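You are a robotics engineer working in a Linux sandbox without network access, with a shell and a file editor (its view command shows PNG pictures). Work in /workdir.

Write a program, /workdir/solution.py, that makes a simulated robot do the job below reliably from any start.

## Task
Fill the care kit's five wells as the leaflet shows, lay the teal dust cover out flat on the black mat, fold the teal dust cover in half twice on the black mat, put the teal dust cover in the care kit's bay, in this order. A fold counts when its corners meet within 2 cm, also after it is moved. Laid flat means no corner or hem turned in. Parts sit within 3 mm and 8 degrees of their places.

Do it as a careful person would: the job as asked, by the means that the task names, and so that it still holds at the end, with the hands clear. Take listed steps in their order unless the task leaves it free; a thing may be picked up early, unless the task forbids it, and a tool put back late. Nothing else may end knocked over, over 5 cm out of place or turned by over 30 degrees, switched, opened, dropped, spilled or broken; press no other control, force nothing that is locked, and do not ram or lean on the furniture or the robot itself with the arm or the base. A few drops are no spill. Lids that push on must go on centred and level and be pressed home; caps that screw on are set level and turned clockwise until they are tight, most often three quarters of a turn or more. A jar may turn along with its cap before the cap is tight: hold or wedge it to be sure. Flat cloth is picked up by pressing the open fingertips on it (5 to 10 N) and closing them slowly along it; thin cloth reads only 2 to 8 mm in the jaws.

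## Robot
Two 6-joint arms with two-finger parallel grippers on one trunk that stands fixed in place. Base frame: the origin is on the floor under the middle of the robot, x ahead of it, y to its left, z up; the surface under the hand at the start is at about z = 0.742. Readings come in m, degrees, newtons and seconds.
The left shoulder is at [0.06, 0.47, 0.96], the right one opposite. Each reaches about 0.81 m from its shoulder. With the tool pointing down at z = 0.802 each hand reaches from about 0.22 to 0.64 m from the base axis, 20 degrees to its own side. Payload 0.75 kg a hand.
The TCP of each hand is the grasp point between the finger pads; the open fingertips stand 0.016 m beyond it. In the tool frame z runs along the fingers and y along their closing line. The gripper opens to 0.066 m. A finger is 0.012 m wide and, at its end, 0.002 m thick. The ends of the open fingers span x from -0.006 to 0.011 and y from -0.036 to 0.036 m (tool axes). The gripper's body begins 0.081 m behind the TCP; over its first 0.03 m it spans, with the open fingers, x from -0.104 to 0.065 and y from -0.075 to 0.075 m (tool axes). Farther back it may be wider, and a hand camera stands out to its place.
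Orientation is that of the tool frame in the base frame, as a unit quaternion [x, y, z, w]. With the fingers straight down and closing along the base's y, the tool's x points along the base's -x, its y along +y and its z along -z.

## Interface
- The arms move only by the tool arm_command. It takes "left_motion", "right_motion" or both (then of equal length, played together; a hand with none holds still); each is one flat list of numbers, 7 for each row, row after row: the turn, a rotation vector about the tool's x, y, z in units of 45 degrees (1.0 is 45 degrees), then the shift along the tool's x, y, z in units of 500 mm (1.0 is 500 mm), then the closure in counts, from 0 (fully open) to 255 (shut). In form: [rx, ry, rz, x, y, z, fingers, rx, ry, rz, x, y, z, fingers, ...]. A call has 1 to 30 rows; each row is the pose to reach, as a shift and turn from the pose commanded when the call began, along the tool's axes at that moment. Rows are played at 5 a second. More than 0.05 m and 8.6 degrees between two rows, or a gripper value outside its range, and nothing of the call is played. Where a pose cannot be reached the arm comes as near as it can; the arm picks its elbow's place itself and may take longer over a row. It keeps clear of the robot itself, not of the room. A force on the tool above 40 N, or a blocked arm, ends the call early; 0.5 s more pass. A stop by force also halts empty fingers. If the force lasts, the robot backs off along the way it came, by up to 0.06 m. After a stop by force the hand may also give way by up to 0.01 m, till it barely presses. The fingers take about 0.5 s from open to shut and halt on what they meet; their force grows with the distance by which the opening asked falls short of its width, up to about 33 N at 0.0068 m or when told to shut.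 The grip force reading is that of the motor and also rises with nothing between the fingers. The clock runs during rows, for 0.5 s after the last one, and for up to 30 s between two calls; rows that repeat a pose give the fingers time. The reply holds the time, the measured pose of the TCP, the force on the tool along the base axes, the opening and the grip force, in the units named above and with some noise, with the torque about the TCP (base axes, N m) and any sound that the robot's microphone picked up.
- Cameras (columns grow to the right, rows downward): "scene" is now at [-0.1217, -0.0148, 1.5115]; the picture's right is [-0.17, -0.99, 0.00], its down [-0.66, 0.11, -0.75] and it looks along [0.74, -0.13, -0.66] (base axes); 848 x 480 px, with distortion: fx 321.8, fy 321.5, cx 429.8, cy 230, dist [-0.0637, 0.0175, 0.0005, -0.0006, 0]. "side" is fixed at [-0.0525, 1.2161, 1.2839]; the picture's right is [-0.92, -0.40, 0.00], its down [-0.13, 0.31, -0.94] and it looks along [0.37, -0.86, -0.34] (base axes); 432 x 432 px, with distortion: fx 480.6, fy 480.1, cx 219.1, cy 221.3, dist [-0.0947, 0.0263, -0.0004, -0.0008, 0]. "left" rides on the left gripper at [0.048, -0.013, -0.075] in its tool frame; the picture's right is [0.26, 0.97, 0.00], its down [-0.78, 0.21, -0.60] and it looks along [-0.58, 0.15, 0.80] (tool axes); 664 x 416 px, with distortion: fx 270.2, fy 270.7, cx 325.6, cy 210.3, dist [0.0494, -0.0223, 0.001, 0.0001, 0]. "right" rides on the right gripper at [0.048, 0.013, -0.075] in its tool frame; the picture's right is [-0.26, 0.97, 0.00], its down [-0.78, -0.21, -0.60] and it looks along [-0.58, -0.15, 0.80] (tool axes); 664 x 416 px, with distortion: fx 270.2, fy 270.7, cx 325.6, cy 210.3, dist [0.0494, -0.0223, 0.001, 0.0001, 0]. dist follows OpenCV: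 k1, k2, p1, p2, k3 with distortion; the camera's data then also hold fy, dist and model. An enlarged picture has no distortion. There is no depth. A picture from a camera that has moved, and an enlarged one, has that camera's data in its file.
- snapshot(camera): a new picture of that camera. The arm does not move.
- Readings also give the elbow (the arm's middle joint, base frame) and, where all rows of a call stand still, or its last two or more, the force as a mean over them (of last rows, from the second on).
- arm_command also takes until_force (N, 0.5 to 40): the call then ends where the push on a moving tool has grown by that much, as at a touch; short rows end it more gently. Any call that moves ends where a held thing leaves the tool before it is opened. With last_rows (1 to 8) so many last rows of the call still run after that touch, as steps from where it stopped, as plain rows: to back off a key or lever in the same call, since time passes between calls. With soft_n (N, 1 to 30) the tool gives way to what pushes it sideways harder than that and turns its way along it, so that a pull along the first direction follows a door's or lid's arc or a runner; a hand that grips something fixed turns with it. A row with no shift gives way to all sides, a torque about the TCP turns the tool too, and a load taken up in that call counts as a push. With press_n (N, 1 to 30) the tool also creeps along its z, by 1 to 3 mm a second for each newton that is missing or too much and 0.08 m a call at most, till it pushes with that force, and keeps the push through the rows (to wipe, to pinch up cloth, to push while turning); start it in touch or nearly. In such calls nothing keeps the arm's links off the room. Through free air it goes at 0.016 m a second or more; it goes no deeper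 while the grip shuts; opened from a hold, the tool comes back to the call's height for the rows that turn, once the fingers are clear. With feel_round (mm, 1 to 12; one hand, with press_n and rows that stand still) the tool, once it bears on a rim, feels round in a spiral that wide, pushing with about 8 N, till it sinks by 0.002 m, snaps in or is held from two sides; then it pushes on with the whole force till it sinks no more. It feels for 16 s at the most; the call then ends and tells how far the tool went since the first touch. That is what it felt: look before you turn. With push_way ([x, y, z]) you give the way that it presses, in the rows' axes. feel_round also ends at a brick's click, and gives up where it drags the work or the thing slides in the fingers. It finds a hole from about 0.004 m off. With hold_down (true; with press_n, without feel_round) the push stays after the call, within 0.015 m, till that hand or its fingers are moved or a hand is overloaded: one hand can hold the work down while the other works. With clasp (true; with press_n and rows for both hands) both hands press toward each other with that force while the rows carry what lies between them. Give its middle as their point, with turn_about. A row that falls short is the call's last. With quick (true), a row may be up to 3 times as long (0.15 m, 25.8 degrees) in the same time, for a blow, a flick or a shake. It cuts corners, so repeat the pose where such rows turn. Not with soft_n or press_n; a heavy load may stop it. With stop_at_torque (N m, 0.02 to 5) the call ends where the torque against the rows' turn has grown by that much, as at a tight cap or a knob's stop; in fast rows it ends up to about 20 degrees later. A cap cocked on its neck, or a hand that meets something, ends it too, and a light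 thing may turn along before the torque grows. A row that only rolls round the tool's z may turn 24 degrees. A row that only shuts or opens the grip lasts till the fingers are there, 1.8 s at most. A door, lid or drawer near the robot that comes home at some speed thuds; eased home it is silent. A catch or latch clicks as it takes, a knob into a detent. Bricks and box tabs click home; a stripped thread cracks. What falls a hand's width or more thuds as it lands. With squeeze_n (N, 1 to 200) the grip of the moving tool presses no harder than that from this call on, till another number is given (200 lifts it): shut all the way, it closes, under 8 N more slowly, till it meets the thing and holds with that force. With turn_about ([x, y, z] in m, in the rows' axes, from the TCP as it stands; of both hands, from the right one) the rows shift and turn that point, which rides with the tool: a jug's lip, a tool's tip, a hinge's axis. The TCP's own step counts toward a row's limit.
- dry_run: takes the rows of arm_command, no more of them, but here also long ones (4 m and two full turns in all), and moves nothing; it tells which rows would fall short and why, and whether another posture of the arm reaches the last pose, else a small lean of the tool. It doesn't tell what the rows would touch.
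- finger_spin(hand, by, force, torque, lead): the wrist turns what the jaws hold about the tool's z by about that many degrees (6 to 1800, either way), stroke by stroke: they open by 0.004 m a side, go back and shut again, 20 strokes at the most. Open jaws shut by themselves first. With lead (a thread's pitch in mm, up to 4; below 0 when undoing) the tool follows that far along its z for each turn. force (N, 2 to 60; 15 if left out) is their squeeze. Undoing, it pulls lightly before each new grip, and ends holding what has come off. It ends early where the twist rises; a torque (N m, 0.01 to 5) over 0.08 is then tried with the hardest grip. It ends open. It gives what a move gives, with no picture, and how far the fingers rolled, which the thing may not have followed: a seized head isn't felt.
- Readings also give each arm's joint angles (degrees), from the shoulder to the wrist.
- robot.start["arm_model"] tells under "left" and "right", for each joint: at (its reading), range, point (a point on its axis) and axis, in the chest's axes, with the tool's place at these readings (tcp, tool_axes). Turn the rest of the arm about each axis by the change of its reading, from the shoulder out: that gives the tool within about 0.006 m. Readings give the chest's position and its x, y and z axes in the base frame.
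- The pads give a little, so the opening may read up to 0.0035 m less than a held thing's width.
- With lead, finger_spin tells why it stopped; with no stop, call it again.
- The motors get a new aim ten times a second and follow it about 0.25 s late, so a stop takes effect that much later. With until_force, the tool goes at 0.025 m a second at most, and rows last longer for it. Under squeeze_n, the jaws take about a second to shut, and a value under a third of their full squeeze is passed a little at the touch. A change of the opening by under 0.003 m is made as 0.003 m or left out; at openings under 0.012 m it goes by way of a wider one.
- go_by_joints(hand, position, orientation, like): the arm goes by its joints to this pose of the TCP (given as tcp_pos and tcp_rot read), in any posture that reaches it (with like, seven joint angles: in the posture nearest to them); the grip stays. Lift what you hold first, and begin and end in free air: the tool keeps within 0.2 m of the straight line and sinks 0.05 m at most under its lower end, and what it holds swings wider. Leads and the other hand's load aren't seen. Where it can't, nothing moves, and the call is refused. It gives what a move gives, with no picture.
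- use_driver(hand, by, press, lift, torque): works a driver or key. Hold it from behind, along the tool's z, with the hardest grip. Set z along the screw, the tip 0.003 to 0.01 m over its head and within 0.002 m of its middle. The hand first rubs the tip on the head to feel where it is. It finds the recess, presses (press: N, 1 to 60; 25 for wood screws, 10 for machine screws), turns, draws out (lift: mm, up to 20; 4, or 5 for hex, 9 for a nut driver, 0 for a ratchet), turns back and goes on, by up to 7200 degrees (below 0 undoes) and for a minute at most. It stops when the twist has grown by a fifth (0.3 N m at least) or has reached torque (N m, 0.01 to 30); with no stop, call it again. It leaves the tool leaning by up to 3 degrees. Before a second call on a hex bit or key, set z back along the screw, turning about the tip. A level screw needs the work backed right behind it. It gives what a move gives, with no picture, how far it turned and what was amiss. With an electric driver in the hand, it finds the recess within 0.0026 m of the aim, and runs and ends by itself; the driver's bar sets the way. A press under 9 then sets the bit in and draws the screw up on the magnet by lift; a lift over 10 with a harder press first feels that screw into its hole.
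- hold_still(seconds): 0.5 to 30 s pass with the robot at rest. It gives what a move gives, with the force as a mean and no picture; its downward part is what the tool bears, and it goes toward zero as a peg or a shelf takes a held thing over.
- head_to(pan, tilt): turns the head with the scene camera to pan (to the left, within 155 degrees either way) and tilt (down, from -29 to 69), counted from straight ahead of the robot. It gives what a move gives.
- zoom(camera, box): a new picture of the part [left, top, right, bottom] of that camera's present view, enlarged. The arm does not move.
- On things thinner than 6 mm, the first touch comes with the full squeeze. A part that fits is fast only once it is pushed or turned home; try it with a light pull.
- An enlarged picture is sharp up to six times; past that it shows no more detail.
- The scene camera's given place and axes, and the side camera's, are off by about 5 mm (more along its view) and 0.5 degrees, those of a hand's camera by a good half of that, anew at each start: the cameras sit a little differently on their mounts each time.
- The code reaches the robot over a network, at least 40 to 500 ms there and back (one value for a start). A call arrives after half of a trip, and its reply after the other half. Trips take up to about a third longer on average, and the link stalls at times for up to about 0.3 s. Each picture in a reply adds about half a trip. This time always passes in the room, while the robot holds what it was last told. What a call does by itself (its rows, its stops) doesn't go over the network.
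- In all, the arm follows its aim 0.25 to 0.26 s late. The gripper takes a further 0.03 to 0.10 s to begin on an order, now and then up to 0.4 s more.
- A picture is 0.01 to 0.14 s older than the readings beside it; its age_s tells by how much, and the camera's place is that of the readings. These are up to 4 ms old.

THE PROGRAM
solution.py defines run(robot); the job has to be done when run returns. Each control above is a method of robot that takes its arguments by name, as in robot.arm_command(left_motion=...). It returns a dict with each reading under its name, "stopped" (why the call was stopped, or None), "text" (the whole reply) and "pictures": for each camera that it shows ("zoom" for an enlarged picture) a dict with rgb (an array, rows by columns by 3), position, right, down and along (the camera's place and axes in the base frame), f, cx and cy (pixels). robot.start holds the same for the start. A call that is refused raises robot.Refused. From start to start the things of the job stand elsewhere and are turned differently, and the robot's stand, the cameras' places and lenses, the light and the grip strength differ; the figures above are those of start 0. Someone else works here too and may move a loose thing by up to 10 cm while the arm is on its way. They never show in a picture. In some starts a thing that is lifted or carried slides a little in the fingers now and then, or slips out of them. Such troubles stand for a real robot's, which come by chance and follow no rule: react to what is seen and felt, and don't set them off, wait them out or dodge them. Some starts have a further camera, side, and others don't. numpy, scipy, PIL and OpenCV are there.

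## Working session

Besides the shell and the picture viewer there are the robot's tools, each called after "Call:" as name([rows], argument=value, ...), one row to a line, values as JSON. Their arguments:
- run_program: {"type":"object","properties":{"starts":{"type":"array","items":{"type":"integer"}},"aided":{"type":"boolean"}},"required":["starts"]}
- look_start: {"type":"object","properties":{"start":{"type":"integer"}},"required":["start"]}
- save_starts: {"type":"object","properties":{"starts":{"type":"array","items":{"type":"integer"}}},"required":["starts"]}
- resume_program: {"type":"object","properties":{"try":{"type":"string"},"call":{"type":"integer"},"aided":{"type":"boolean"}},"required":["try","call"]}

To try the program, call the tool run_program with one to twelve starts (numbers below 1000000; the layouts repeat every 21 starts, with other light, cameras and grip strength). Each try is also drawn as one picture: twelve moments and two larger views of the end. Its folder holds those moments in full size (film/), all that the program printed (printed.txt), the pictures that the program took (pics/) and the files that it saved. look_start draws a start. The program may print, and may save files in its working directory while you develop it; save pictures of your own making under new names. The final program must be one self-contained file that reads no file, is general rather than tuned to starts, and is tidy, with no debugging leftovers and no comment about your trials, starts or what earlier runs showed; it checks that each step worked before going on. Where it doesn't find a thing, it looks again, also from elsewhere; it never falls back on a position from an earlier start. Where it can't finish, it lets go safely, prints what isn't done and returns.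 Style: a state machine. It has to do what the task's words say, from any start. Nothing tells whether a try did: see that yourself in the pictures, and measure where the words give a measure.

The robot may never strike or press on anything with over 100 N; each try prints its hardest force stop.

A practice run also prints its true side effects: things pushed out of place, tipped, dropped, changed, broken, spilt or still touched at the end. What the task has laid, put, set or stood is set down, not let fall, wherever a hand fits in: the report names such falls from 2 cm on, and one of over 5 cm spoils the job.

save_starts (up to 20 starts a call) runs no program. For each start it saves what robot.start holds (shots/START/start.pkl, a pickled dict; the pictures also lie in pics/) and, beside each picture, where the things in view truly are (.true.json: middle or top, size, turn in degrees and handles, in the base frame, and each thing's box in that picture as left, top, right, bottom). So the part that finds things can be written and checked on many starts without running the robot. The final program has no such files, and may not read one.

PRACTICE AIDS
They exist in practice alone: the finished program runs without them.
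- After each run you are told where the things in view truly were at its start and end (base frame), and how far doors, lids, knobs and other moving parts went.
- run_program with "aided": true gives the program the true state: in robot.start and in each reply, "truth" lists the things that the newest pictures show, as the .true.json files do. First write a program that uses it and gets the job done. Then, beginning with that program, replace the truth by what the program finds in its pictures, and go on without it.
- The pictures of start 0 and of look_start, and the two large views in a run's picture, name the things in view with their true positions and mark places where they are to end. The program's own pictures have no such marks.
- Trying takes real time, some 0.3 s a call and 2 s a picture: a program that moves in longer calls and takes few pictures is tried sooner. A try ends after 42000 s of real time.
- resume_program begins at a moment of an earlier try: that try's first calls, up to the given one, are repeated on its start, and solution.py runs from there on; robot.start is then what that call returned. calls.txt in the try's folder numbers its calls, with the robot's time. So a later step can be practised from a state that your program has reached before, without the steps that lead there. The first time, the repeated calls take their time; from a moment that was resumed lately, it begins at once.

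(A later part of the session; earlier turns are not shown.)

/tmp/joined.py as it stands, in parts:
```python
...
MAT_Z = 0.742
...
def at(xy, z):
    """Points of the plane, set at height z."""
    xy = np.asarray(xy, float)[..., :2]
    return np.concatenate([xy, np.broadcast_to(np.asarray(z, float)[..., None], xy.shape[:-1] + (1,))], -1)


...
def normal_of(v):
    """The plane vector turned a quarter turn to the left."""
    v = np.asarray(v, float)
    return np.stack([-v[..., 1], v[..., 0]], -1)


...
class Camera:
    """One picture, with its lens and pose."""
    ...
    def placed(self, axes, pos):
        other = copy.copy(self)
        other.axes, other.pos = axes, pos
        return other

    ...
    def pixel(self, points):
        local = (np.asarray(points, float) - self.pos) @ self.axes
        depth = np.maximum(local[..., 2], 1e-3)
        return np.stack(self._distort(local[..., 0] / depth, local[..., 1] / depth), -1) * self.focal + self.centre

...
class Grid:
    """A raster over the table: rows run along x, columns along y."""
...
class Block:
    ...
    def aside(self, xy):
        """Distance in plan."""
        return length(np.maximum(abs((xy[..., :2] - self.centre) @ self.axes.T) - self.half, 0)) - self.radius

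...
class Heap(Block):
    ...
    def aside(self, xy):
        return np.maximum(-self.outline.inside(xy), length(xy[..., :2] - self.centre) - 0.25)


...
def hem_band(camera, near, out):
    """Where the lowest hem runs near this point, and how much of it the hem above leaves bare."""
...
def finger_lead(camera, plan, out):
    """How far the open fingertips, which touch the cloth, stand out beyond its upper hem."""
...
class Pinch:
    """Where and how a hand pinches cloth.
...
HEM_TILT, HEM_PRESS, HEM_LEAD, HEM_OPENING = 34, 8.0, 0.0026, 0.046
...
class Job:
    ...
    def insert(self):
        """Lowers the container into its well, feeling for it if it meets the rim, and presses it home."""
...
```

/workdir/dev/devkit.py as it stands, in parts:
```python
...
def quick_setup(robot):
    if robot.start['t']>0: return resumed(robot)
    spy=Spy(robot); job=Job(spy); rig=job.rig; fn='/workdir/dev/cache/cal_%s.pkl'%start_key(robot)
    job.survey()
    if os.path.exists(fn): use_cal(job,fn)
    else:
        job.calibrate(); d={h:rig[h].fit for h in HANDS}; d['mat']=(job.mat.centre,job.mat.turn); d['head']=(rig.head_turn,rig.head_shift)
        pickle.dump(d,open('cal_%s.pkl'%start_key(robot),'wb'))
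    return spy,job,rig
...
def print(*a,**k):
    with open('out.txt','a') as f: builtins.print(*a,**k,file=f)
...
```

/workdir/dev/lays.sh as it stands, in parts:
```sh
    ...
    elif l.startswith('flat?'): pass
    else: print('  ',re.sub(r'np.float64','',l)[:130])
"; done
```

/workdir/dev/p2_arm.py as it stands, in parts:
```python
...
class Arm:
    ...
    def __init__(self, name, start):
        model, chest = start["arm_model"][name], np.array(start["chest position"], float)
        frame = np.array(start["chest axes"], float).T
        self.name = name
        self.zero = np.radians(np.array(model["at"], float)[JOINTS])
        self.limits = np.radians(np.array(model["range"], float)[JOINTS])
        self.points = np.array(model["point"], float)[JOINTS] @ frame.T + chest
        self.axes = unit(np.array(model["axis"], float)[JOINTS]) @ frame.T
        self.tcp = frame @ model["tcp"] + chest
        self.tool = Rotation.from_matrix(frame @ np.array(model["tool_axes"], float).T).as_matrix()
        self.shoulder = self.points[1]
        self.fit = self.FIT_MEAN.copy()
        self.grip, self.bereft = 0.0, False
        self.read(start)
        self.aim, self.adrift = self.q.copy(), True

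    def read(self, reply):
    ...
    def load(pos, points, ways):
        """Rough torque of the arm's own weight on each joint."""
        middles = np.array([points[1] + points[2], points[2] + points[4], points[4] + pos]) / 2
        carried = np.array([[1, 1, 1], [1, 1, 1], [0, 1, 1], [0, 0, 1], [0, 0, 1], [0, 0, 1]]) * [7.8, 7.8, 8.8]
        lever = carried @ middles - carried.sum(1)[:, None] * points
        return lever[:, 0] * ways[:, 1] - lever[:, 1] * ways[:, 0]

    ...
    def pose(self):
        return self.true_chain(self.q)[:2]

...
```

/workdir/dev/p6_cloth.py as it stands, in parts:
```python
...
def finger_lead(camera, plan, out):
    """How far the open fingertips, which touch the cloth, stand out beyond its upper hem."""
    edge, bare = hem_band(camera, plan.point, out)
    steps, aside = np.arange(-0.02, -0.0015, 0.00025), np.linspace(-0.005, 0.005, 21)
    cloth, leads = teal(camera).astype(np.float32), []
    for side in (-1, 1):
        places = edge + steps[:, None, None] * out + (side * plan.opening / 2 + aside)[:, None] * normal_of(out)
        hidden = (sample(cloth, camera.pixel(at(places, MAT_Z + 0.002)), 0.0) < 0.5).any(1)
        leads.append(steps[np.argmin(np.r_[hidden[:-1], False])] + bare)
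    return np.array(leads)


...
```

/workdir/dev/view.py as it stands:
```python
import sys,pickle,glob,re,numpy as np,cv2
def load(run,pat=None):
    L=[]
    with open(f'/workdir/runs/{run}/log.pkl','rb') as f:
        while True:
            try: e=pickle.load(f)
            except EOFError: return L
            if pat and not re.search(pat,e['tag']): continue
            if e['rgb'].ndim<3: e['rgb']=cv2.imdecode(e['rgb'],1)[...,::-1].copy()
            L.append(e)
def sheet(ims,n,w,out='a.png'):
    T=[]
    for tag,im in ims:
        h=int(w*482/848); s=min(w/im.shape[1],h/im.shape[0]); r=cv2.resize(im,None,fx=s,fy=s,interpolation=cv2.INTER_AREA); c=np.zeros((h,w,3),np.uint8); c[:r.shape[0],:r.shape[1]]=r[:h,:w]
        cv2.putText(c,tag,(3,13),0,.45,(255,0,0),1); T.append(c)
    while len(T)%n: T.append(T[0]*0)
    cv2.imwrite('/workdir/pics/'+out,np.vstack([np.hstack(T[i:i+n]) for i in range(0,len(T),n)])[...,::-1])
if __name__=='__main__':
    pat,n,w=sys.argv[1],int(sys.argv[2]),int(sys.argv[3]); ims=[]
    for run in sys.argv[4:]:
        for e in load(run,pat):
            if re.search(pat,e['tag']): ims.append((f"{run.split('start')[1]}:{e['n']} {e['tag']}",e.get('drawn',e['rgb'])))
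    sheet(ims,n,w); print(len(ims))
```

View /workdir/pics/a.png

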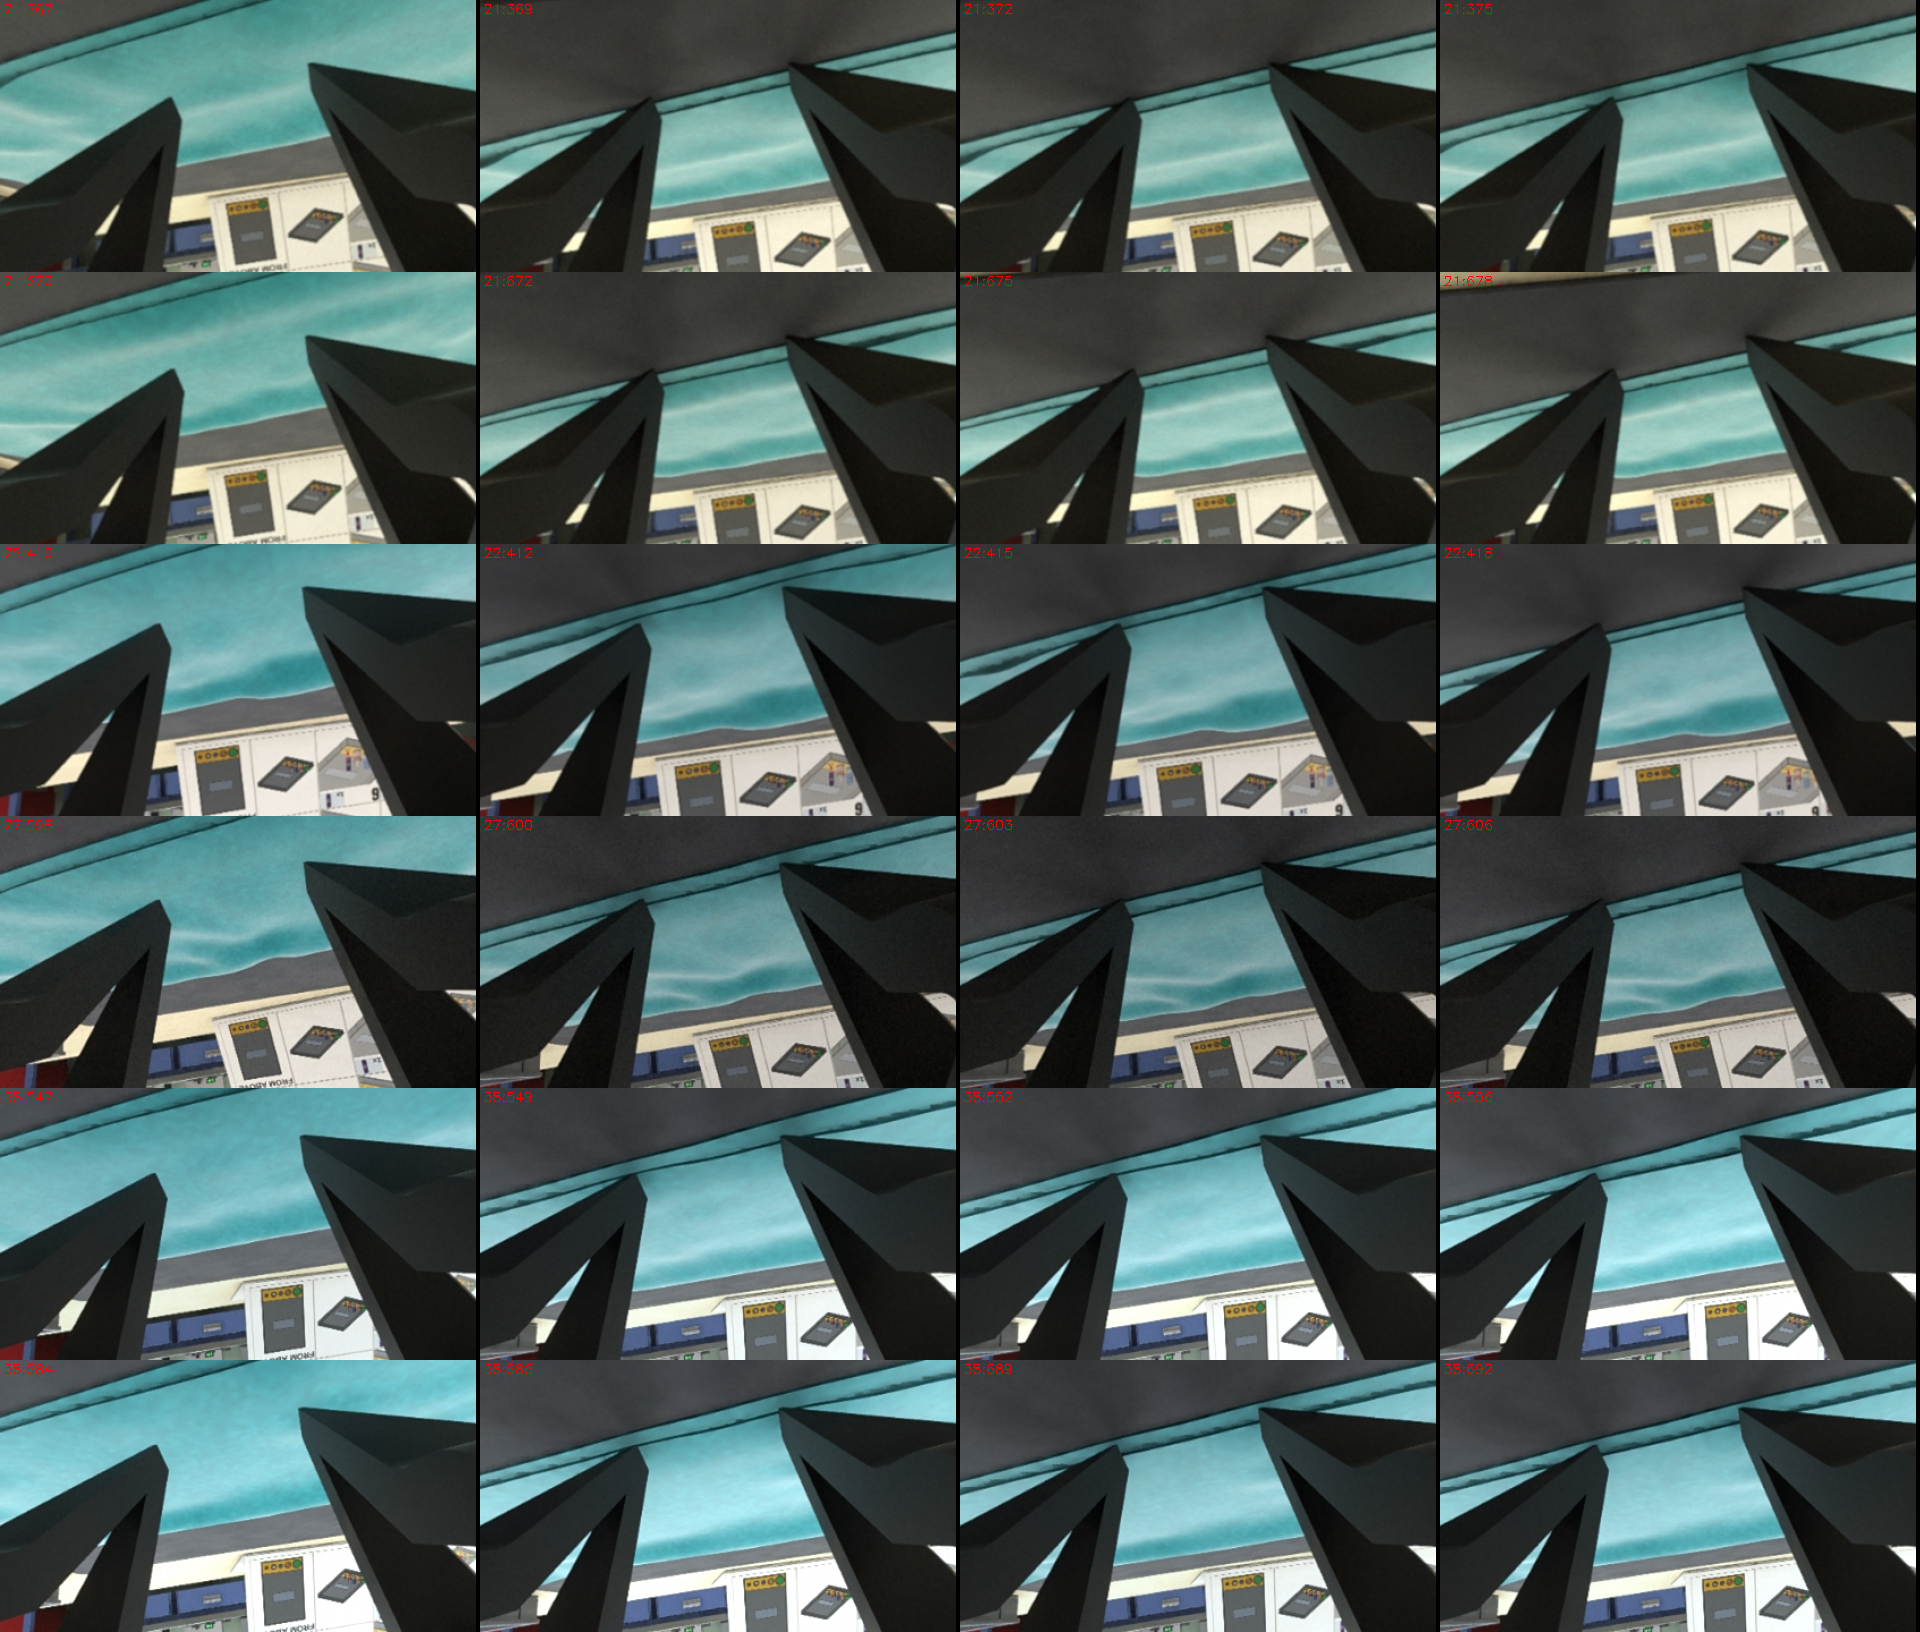

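```bash
cd /workdir/dev; grep -n "CAMERA_" p*.py | head; grep -n "def _true_camera" -A16 p2_arm.py; cat t9.py | head -8; cat > t10.py <<'E'
import sys,json,glob,re
sys.path.insert(0,'/workdir/dev')
src=''.join(open(f'/workdir/dev/{f}.py').read() for f in 'p1_base p2_arm p3_survey p4_plan p5_items p6_cloth p7_moves p7_pinch p7_stroke p8a_items p8b_spread p8c_fold'.split())
exec(src)
from view import sheet
def cams():
    for fn in sorted(glob.glob('/workdir/runs/13[4-9]_*/pics/*_right.json')+glob.glob('/workdir/runs/13[4-9]_*/pics/*_left.json')):
        d=json.load(open(fn))
        if not(d['position'][2]<.802 and d['position'][0]<.3 and d['along'][0]>.8): continue
        d['rgb']=cv2.imread(fn[:-4]+'png')[...,::-1].copy(); cam=Camera(d); s=1 if 'left' in fn else -1
        plan=Pinch([.3,0],0,HEM_TILT,HEM_OPENING,(1,1)); pos,ax=plan.pose()
        M=np.array([[.26*s,.97,0],[-.78,.21*s,-.6],[-.58,.15*s,.8]]).T; u,_,v=np.linalg.svd(M)
        yield re.sub(r'.*runs/|start|pics/|\.json','',fn),cam.placed(ax@u@v,pos+ax@[.048,-.013*s,-.075]),plan
if __name__=='__main__':
    ims=[]; out=np.array([-1.,0])
    for tag,cam,plan in cams():
        e,b=hem_band(cam,plan.point,out); l=finger_lead(cam,plan,out)
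        g=Grid(plan.point-[.02,.04],plan.point+[.02,.04],.00025); px=cam.pixel(at(g.xy,MAT_Z+.002)).astype(np.float32)
        im=cv2.remap(cam.rgb,px[...,0],px[...,1],cv2.INTER_LINEAR); im=im if im.shape[1]>im.shape[0] else im.transpose(1,0,2)
        ims.append(('%s b%.1f %s'%(tag[:12],b*1e3,(np.array(l)*1e3).round(1)),np.clip(im*1.4,0,255).astype(np.uint8)))
    print(len(ims)); sheet(ims[-72:],8,245)
E
python3 t10.py
```

```text
p1_base.py:24:CAMERA_PLACE = np.array([0.048, 0.0, -0.075])
p3_survey.py:134:        local = (points - pos - axes @ CAMERA_PLACE) @ axes @ mount
p7_moves.py:35:                view = least_gap(blocks, np.linspace(place.foot, pose[0] + axes @ CAMERA_PLACE + 0.03 * UP, 12))
p7_moves.py:77:        self.facing = unit(cross(cross(self.axis, CAMERA_PLACE - self.foot), self.axis))
p8c_fold.py:276:        travel(rig, {"right": leaned(rig["right"], eye + axes @ (TIP - CAMERA_PLACE), axes, 0.585)}, self.blocks, 0.0)
315:    def _true_camera(self, name, picture):
316-        camera = Camera(picture)
317-        camera.name = name
318-        if name == "scene":
319-            return camera.placed(camera.axes @ self.head_turn, camera.pos + camera.axes @ self.head_shift)
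320-        arm = self[name]
321-        camera.mount = arm.read_axes.T @ camera.axes, (camera.pos - arm.read_pos) @ arm.read_axes
322-        camera.q, camera.opening = arm.q, arm.opening
323-        camera.axes, camera.pos = arm.camera_pose(arm.q, camera.mount)
324-        return camera
325-
326-    def look(self, name):
327-        camera = self._true_camera(name, self.robot.snapshot(camera=name)["pictures"][name])
328-        if name == "scene":
329-            self.head = camera
330-        return camera
331-
from t8 import *
import t8
runs=[d.split('/')[-1] for p in sys.argv[2:] for d in sorted(glob.glob('/workdir/runs/%s_*'%p))]; T=[]; R=[]
last={}; seen=set(); import os
def hk(kind,*a): last['a']=a
t8.hook=hk
for s,e,cam in entries(runs,sys.argv[1]):
    if os.environ.get('FIRST') and s in seen: continue
85
```

View /workdir/pics/a.png

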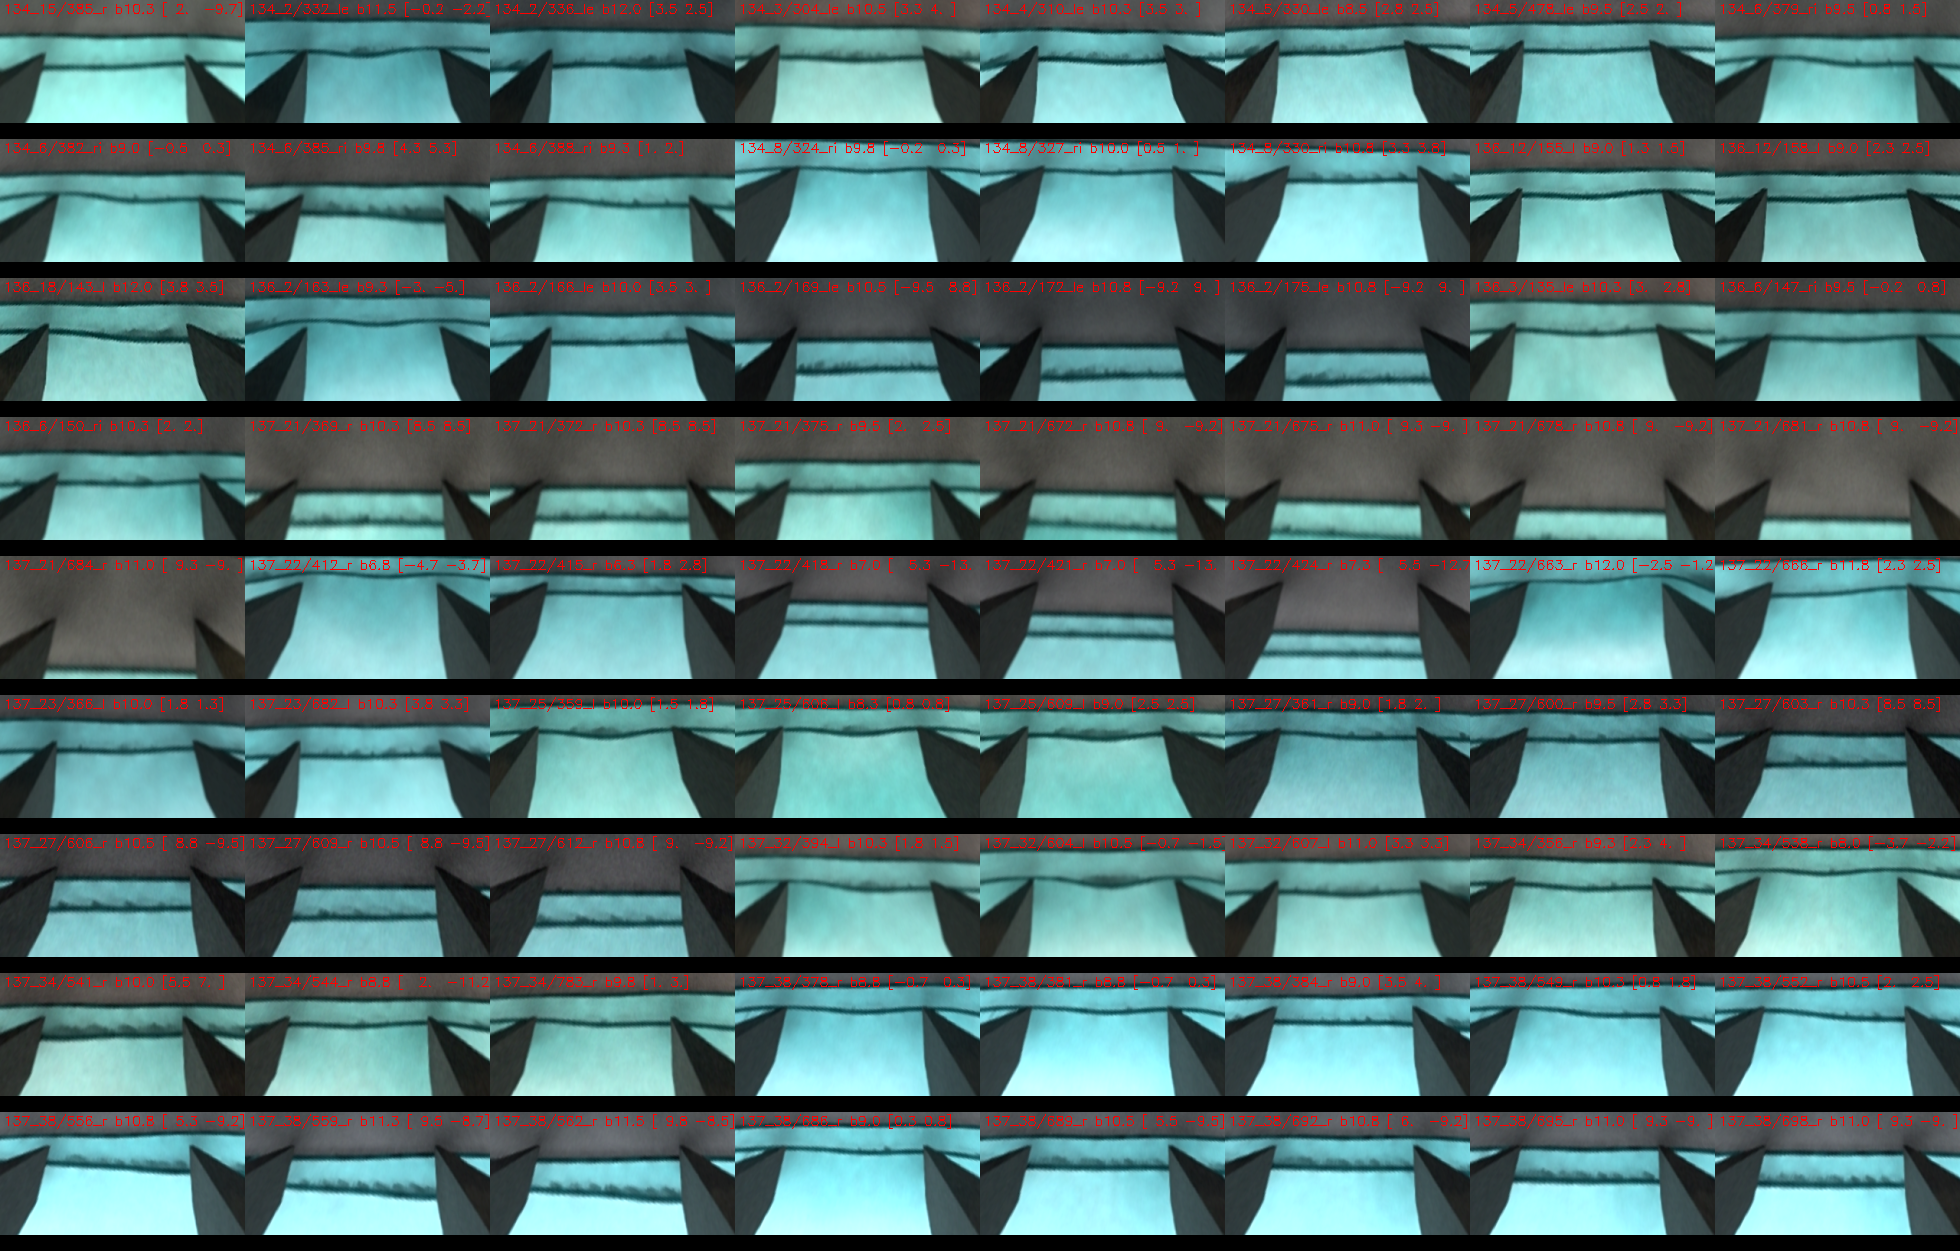

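```bash
cd /workdir/dev; python3 - <<'E'
p='p6_cloth.py'; s=open(p).read()
s=s.replace('''np.arange(-0.02, -0.0015, 0.00025), np.linspace(-0.005, 0.005, 21)''','''np.arange(-0.024, -0.0015, 0.00025), plan.opening / 2 + np.linspace(-0.006, 0.01, 33)''')
s=s.replace('''(side * plan.opening / 2 + aside)[:, None] * normal_of(out)''','''side * aside[:, None] * normal_of(out)''')
s=s.replace('''        leads.append(steps[np.argmin(np.r_[hidden[:-1], False])] + bare)''','''        runs = ndimage.label(hidden)[0]
        leads.append(bare + (steps[runs == np.bincount(runs[hidden]).argmax()].max() if hidden.any() else steps[0]))''')
open(p,'w').write(s)
E
python3 t10.py
```

```text
85
```

```bash
cd /workdir/dev; python3 view.py 'inspect|tail|unfold' 10 196 137_start41 137_start36 137_start22 137_start25 | tail -1; cp ../pics/a.png ../pics/b.png; python3 t10.py; grep -h "tail Tip\|stretch" ../runs/137_start41/out.txt | sed 's/np.float64//g' | cut -c1-200 | head -60
```

```text
88
85
   tail Tip(point=array([0.401 , 0.0614]), inward=array([ 0.1989, -0.98  ]), angle=(99.58086064935412), clutter=0.03966744616627693) reach 0.44061018248242173
   stretch 0.432 0.4322 [  9.2 -11.5   4.5] [9.6 7.6 6.6]
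   stretch 0.452 0.4522 [  8.9 -11.2   4.7] [10.3  6.8  6.7]
   stretch 0.472 0.4699 [  9.2 -11.9   5.6] [10.6  8.1  6.3]
   stretch 0.485 0.4823 [  8.6 -10.7   4.5] [10.1  7.   6.2]
   tail Tip(point=array([ 0.3875, -0.0861]), inward=array([0.6505, 0.7595]), angle=(104.69339463552416), clutter=0.1652849018573761) reach 0.46339947350411465
   stretch 0.456 0.4559 [  8.7 -11.7   4.4] [10.9  6.1  6.1]
   stretch 0.476 0.4755 [  9.7 -10.    5.5] [10.   6.1  5.6]
   stretch 0.485 0.4847 [  9.4 -10.3   4.9] [10.7  6.   6.1]
   tail Tip(point=array([ 0.3737, -0.0681]), inward=array([-0.2184,  0.9759]), angle=(108.76978945251014), clutter=0.059580229222774506) reach 0.4515061874907441
   stretch 0.448 0.4474 [  9.4 -10.9   4.1] [9.9 7.  6.3]
   stretch 0.468 0.4671 [  8.5 -11.2   5.2] [10.   7.5  5.2]
   stretch 0.485 0.4819 [  9.9 -10.4   4.8] [10.7  7.7  6.3]
   tail Tip(point=array([0.5124, 0.0904]), inward=array([-0.0589, -0.9983]), angle=(101.32058514910118), clutter=0.1830209493637085) reach 0.44912652914460705
   stretch 0.442 0.4425 [  8.5 -10.1   4.2] [10.   7.4  5.9]
   stretch 0.462 0.4613 [  9.2 -10.6   5. ] [10.9  6.8  6.6]
   stretch 0.482 0.4818 [  9.4 -10.    5.1] [11.1  6.3  5.8]
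   stretch 0.485 0.4848 [ 9.  -8.8  5.9] [9.8 5.5 8.4]
   tail Tip(point=array([0.2806, 0.0287]), inward=array([ 0.7193, -0.6947]), angle=(83.81302951594003), clutter=0.09642896801233292) reach 0.4607071703857028
   stretch 0.448 0.4467 [  8.5 -10.5   4.7] [10.5  7.   7. ]
   stretch 0.468 0.467 [ 10.  -10.6   5.1] [9.1 6.6 5.7]
   stretch 0.485 0.4831 [  9.2 -11.4   5.4] [10.9  7.   5.8]
   tail Tip(point=array([0.4345, 0.0901]), inward=array([-0.3144, -0.9493]), angle=(66.46821401350783), clutter=0.2728418707847595) reach 0.45630928246835806
   stretch 0.447 0.4464 [  9.6 -11.5   5.3] [10.1  7.1  5.4]
   stretch 0.467 0.4649 [  9.3 -10.3   4.5] [9.8 6.7 4.9]
   stretch 0.485 0.4819 [  9.2 -11.8   3.6] [10.5  7.   6.3]
   tail Tip(point=array([0.4594, 0.0831]), inward=array([-0.3212, -0.947 ]), angle=(53.59984248261027), clutter=0.3379324674606323) reach 0.44698330183129265
   stretch 0.434 0.4338 [  9.  -11.5   4.6] [9.1 8.6 7. ]
   stretch 0.454 0.4525 [  9.2 -10.6   4.4] [10.2  7.3  6.1]
   stretch 0.474 0.4727 [  9.2 -12.6   4.6] [9.2 8.2 6.3]
   stretch 0.485 0.4816 [  8.8 -12.5   3. ] [10.5  8.9  6. ]
   tail Tip(point=array([0.4334, 0.0666]), inward=array([-0.197 , -0.9804]), angle=(54.95805146401743), clutter=0.27083051204681396) reach 0.4362035583507226
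   stretch 0.425 0.4246 [  8.3 -11.1   5.5] [10.3  8.3  5.9]
   stretch 0.445 0.4438 [  9.3 -11.1   5.1] [9.7 8.6 6. ]
   stretch 0.465 0.4622 [  9.3 -12.5   4.3] [10.2  8.4  6.1]
   stretch 0.485 0.4804 [  9.1 -13.8   4.7] [ 9.5 10.3  5.7]
   tail Tip(point=array([0.4246, 0.0699]), inward=array([-0.3086, -0.9512]), angle=(53.70196171986157), clutter=0.34455397725105286) reach 0.4413022037876423
   stretch 0.43 0.4294 [  8.4 -11.3   4. ] [9.  6.8 4.3]
   stretch 0.45 0.4488 [  8.5 -11.2   5.6] [9.5 7.3 6.2]
   stretch 0.47 0.4678 [  9.1 -11.    5.6] [10.2  8.6  6.4]
   stretch 0.485 0.4819 [  6.4 -11.6   2.7] [9.8 8.2 6.4]
   tail Tip(point=array([0.4073, 0.0802]), inward=array([ 0.0923, -0.9957]), angle=(63.49356064208117), clutter=0.2769653797149658) reach 0.4537354364757844
   stretch 0.441 0.4405 [ 8.2 -8.9  3.5] [9.4 7.3 6.6]
   stretch 0.461 0.4604 [  8.  -11.6   5.8] [10.3  8.2  6.6]
   stretch 0.481 0.4778 [  8.3 -12.4   4.9] [10.8  8.7  6.6]
   stretch 0.485 0.4825 [  8.5 -10.7   6.2] [10.2  7.2  7.3]
   tail Tip(point=array([ 0.2895, -0.0169]), inward=array([0.8968, 0.4425]), angle=(100.63230136596738), clutter=0.02851765789091587) reach 0.44762953320267107
   stretch 0.443 0.4416 [ 10.5 -11.1   4.5] [9.5 7.3 6.7]
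   stretch 0.463 0.4617 [  9.5 -11.    4.8] [10.3  8.3  6. ]
   stretch 0.483 0.4807 [  9.4 -11.7   4.7] [9.3 7.5 6.1]
   stretch 0.485 0.4843 [ 2.2 -5.4 -5. ] [9.9 7.1 6.7]
   stretch 0.401 0.399 [  8.6 -13.9   4.7] [9.4 7.8 6.5]
   stretch 0.421 0.4101 [  8.5 -19.6   5.5] [10.2 14.5  5.9]
```

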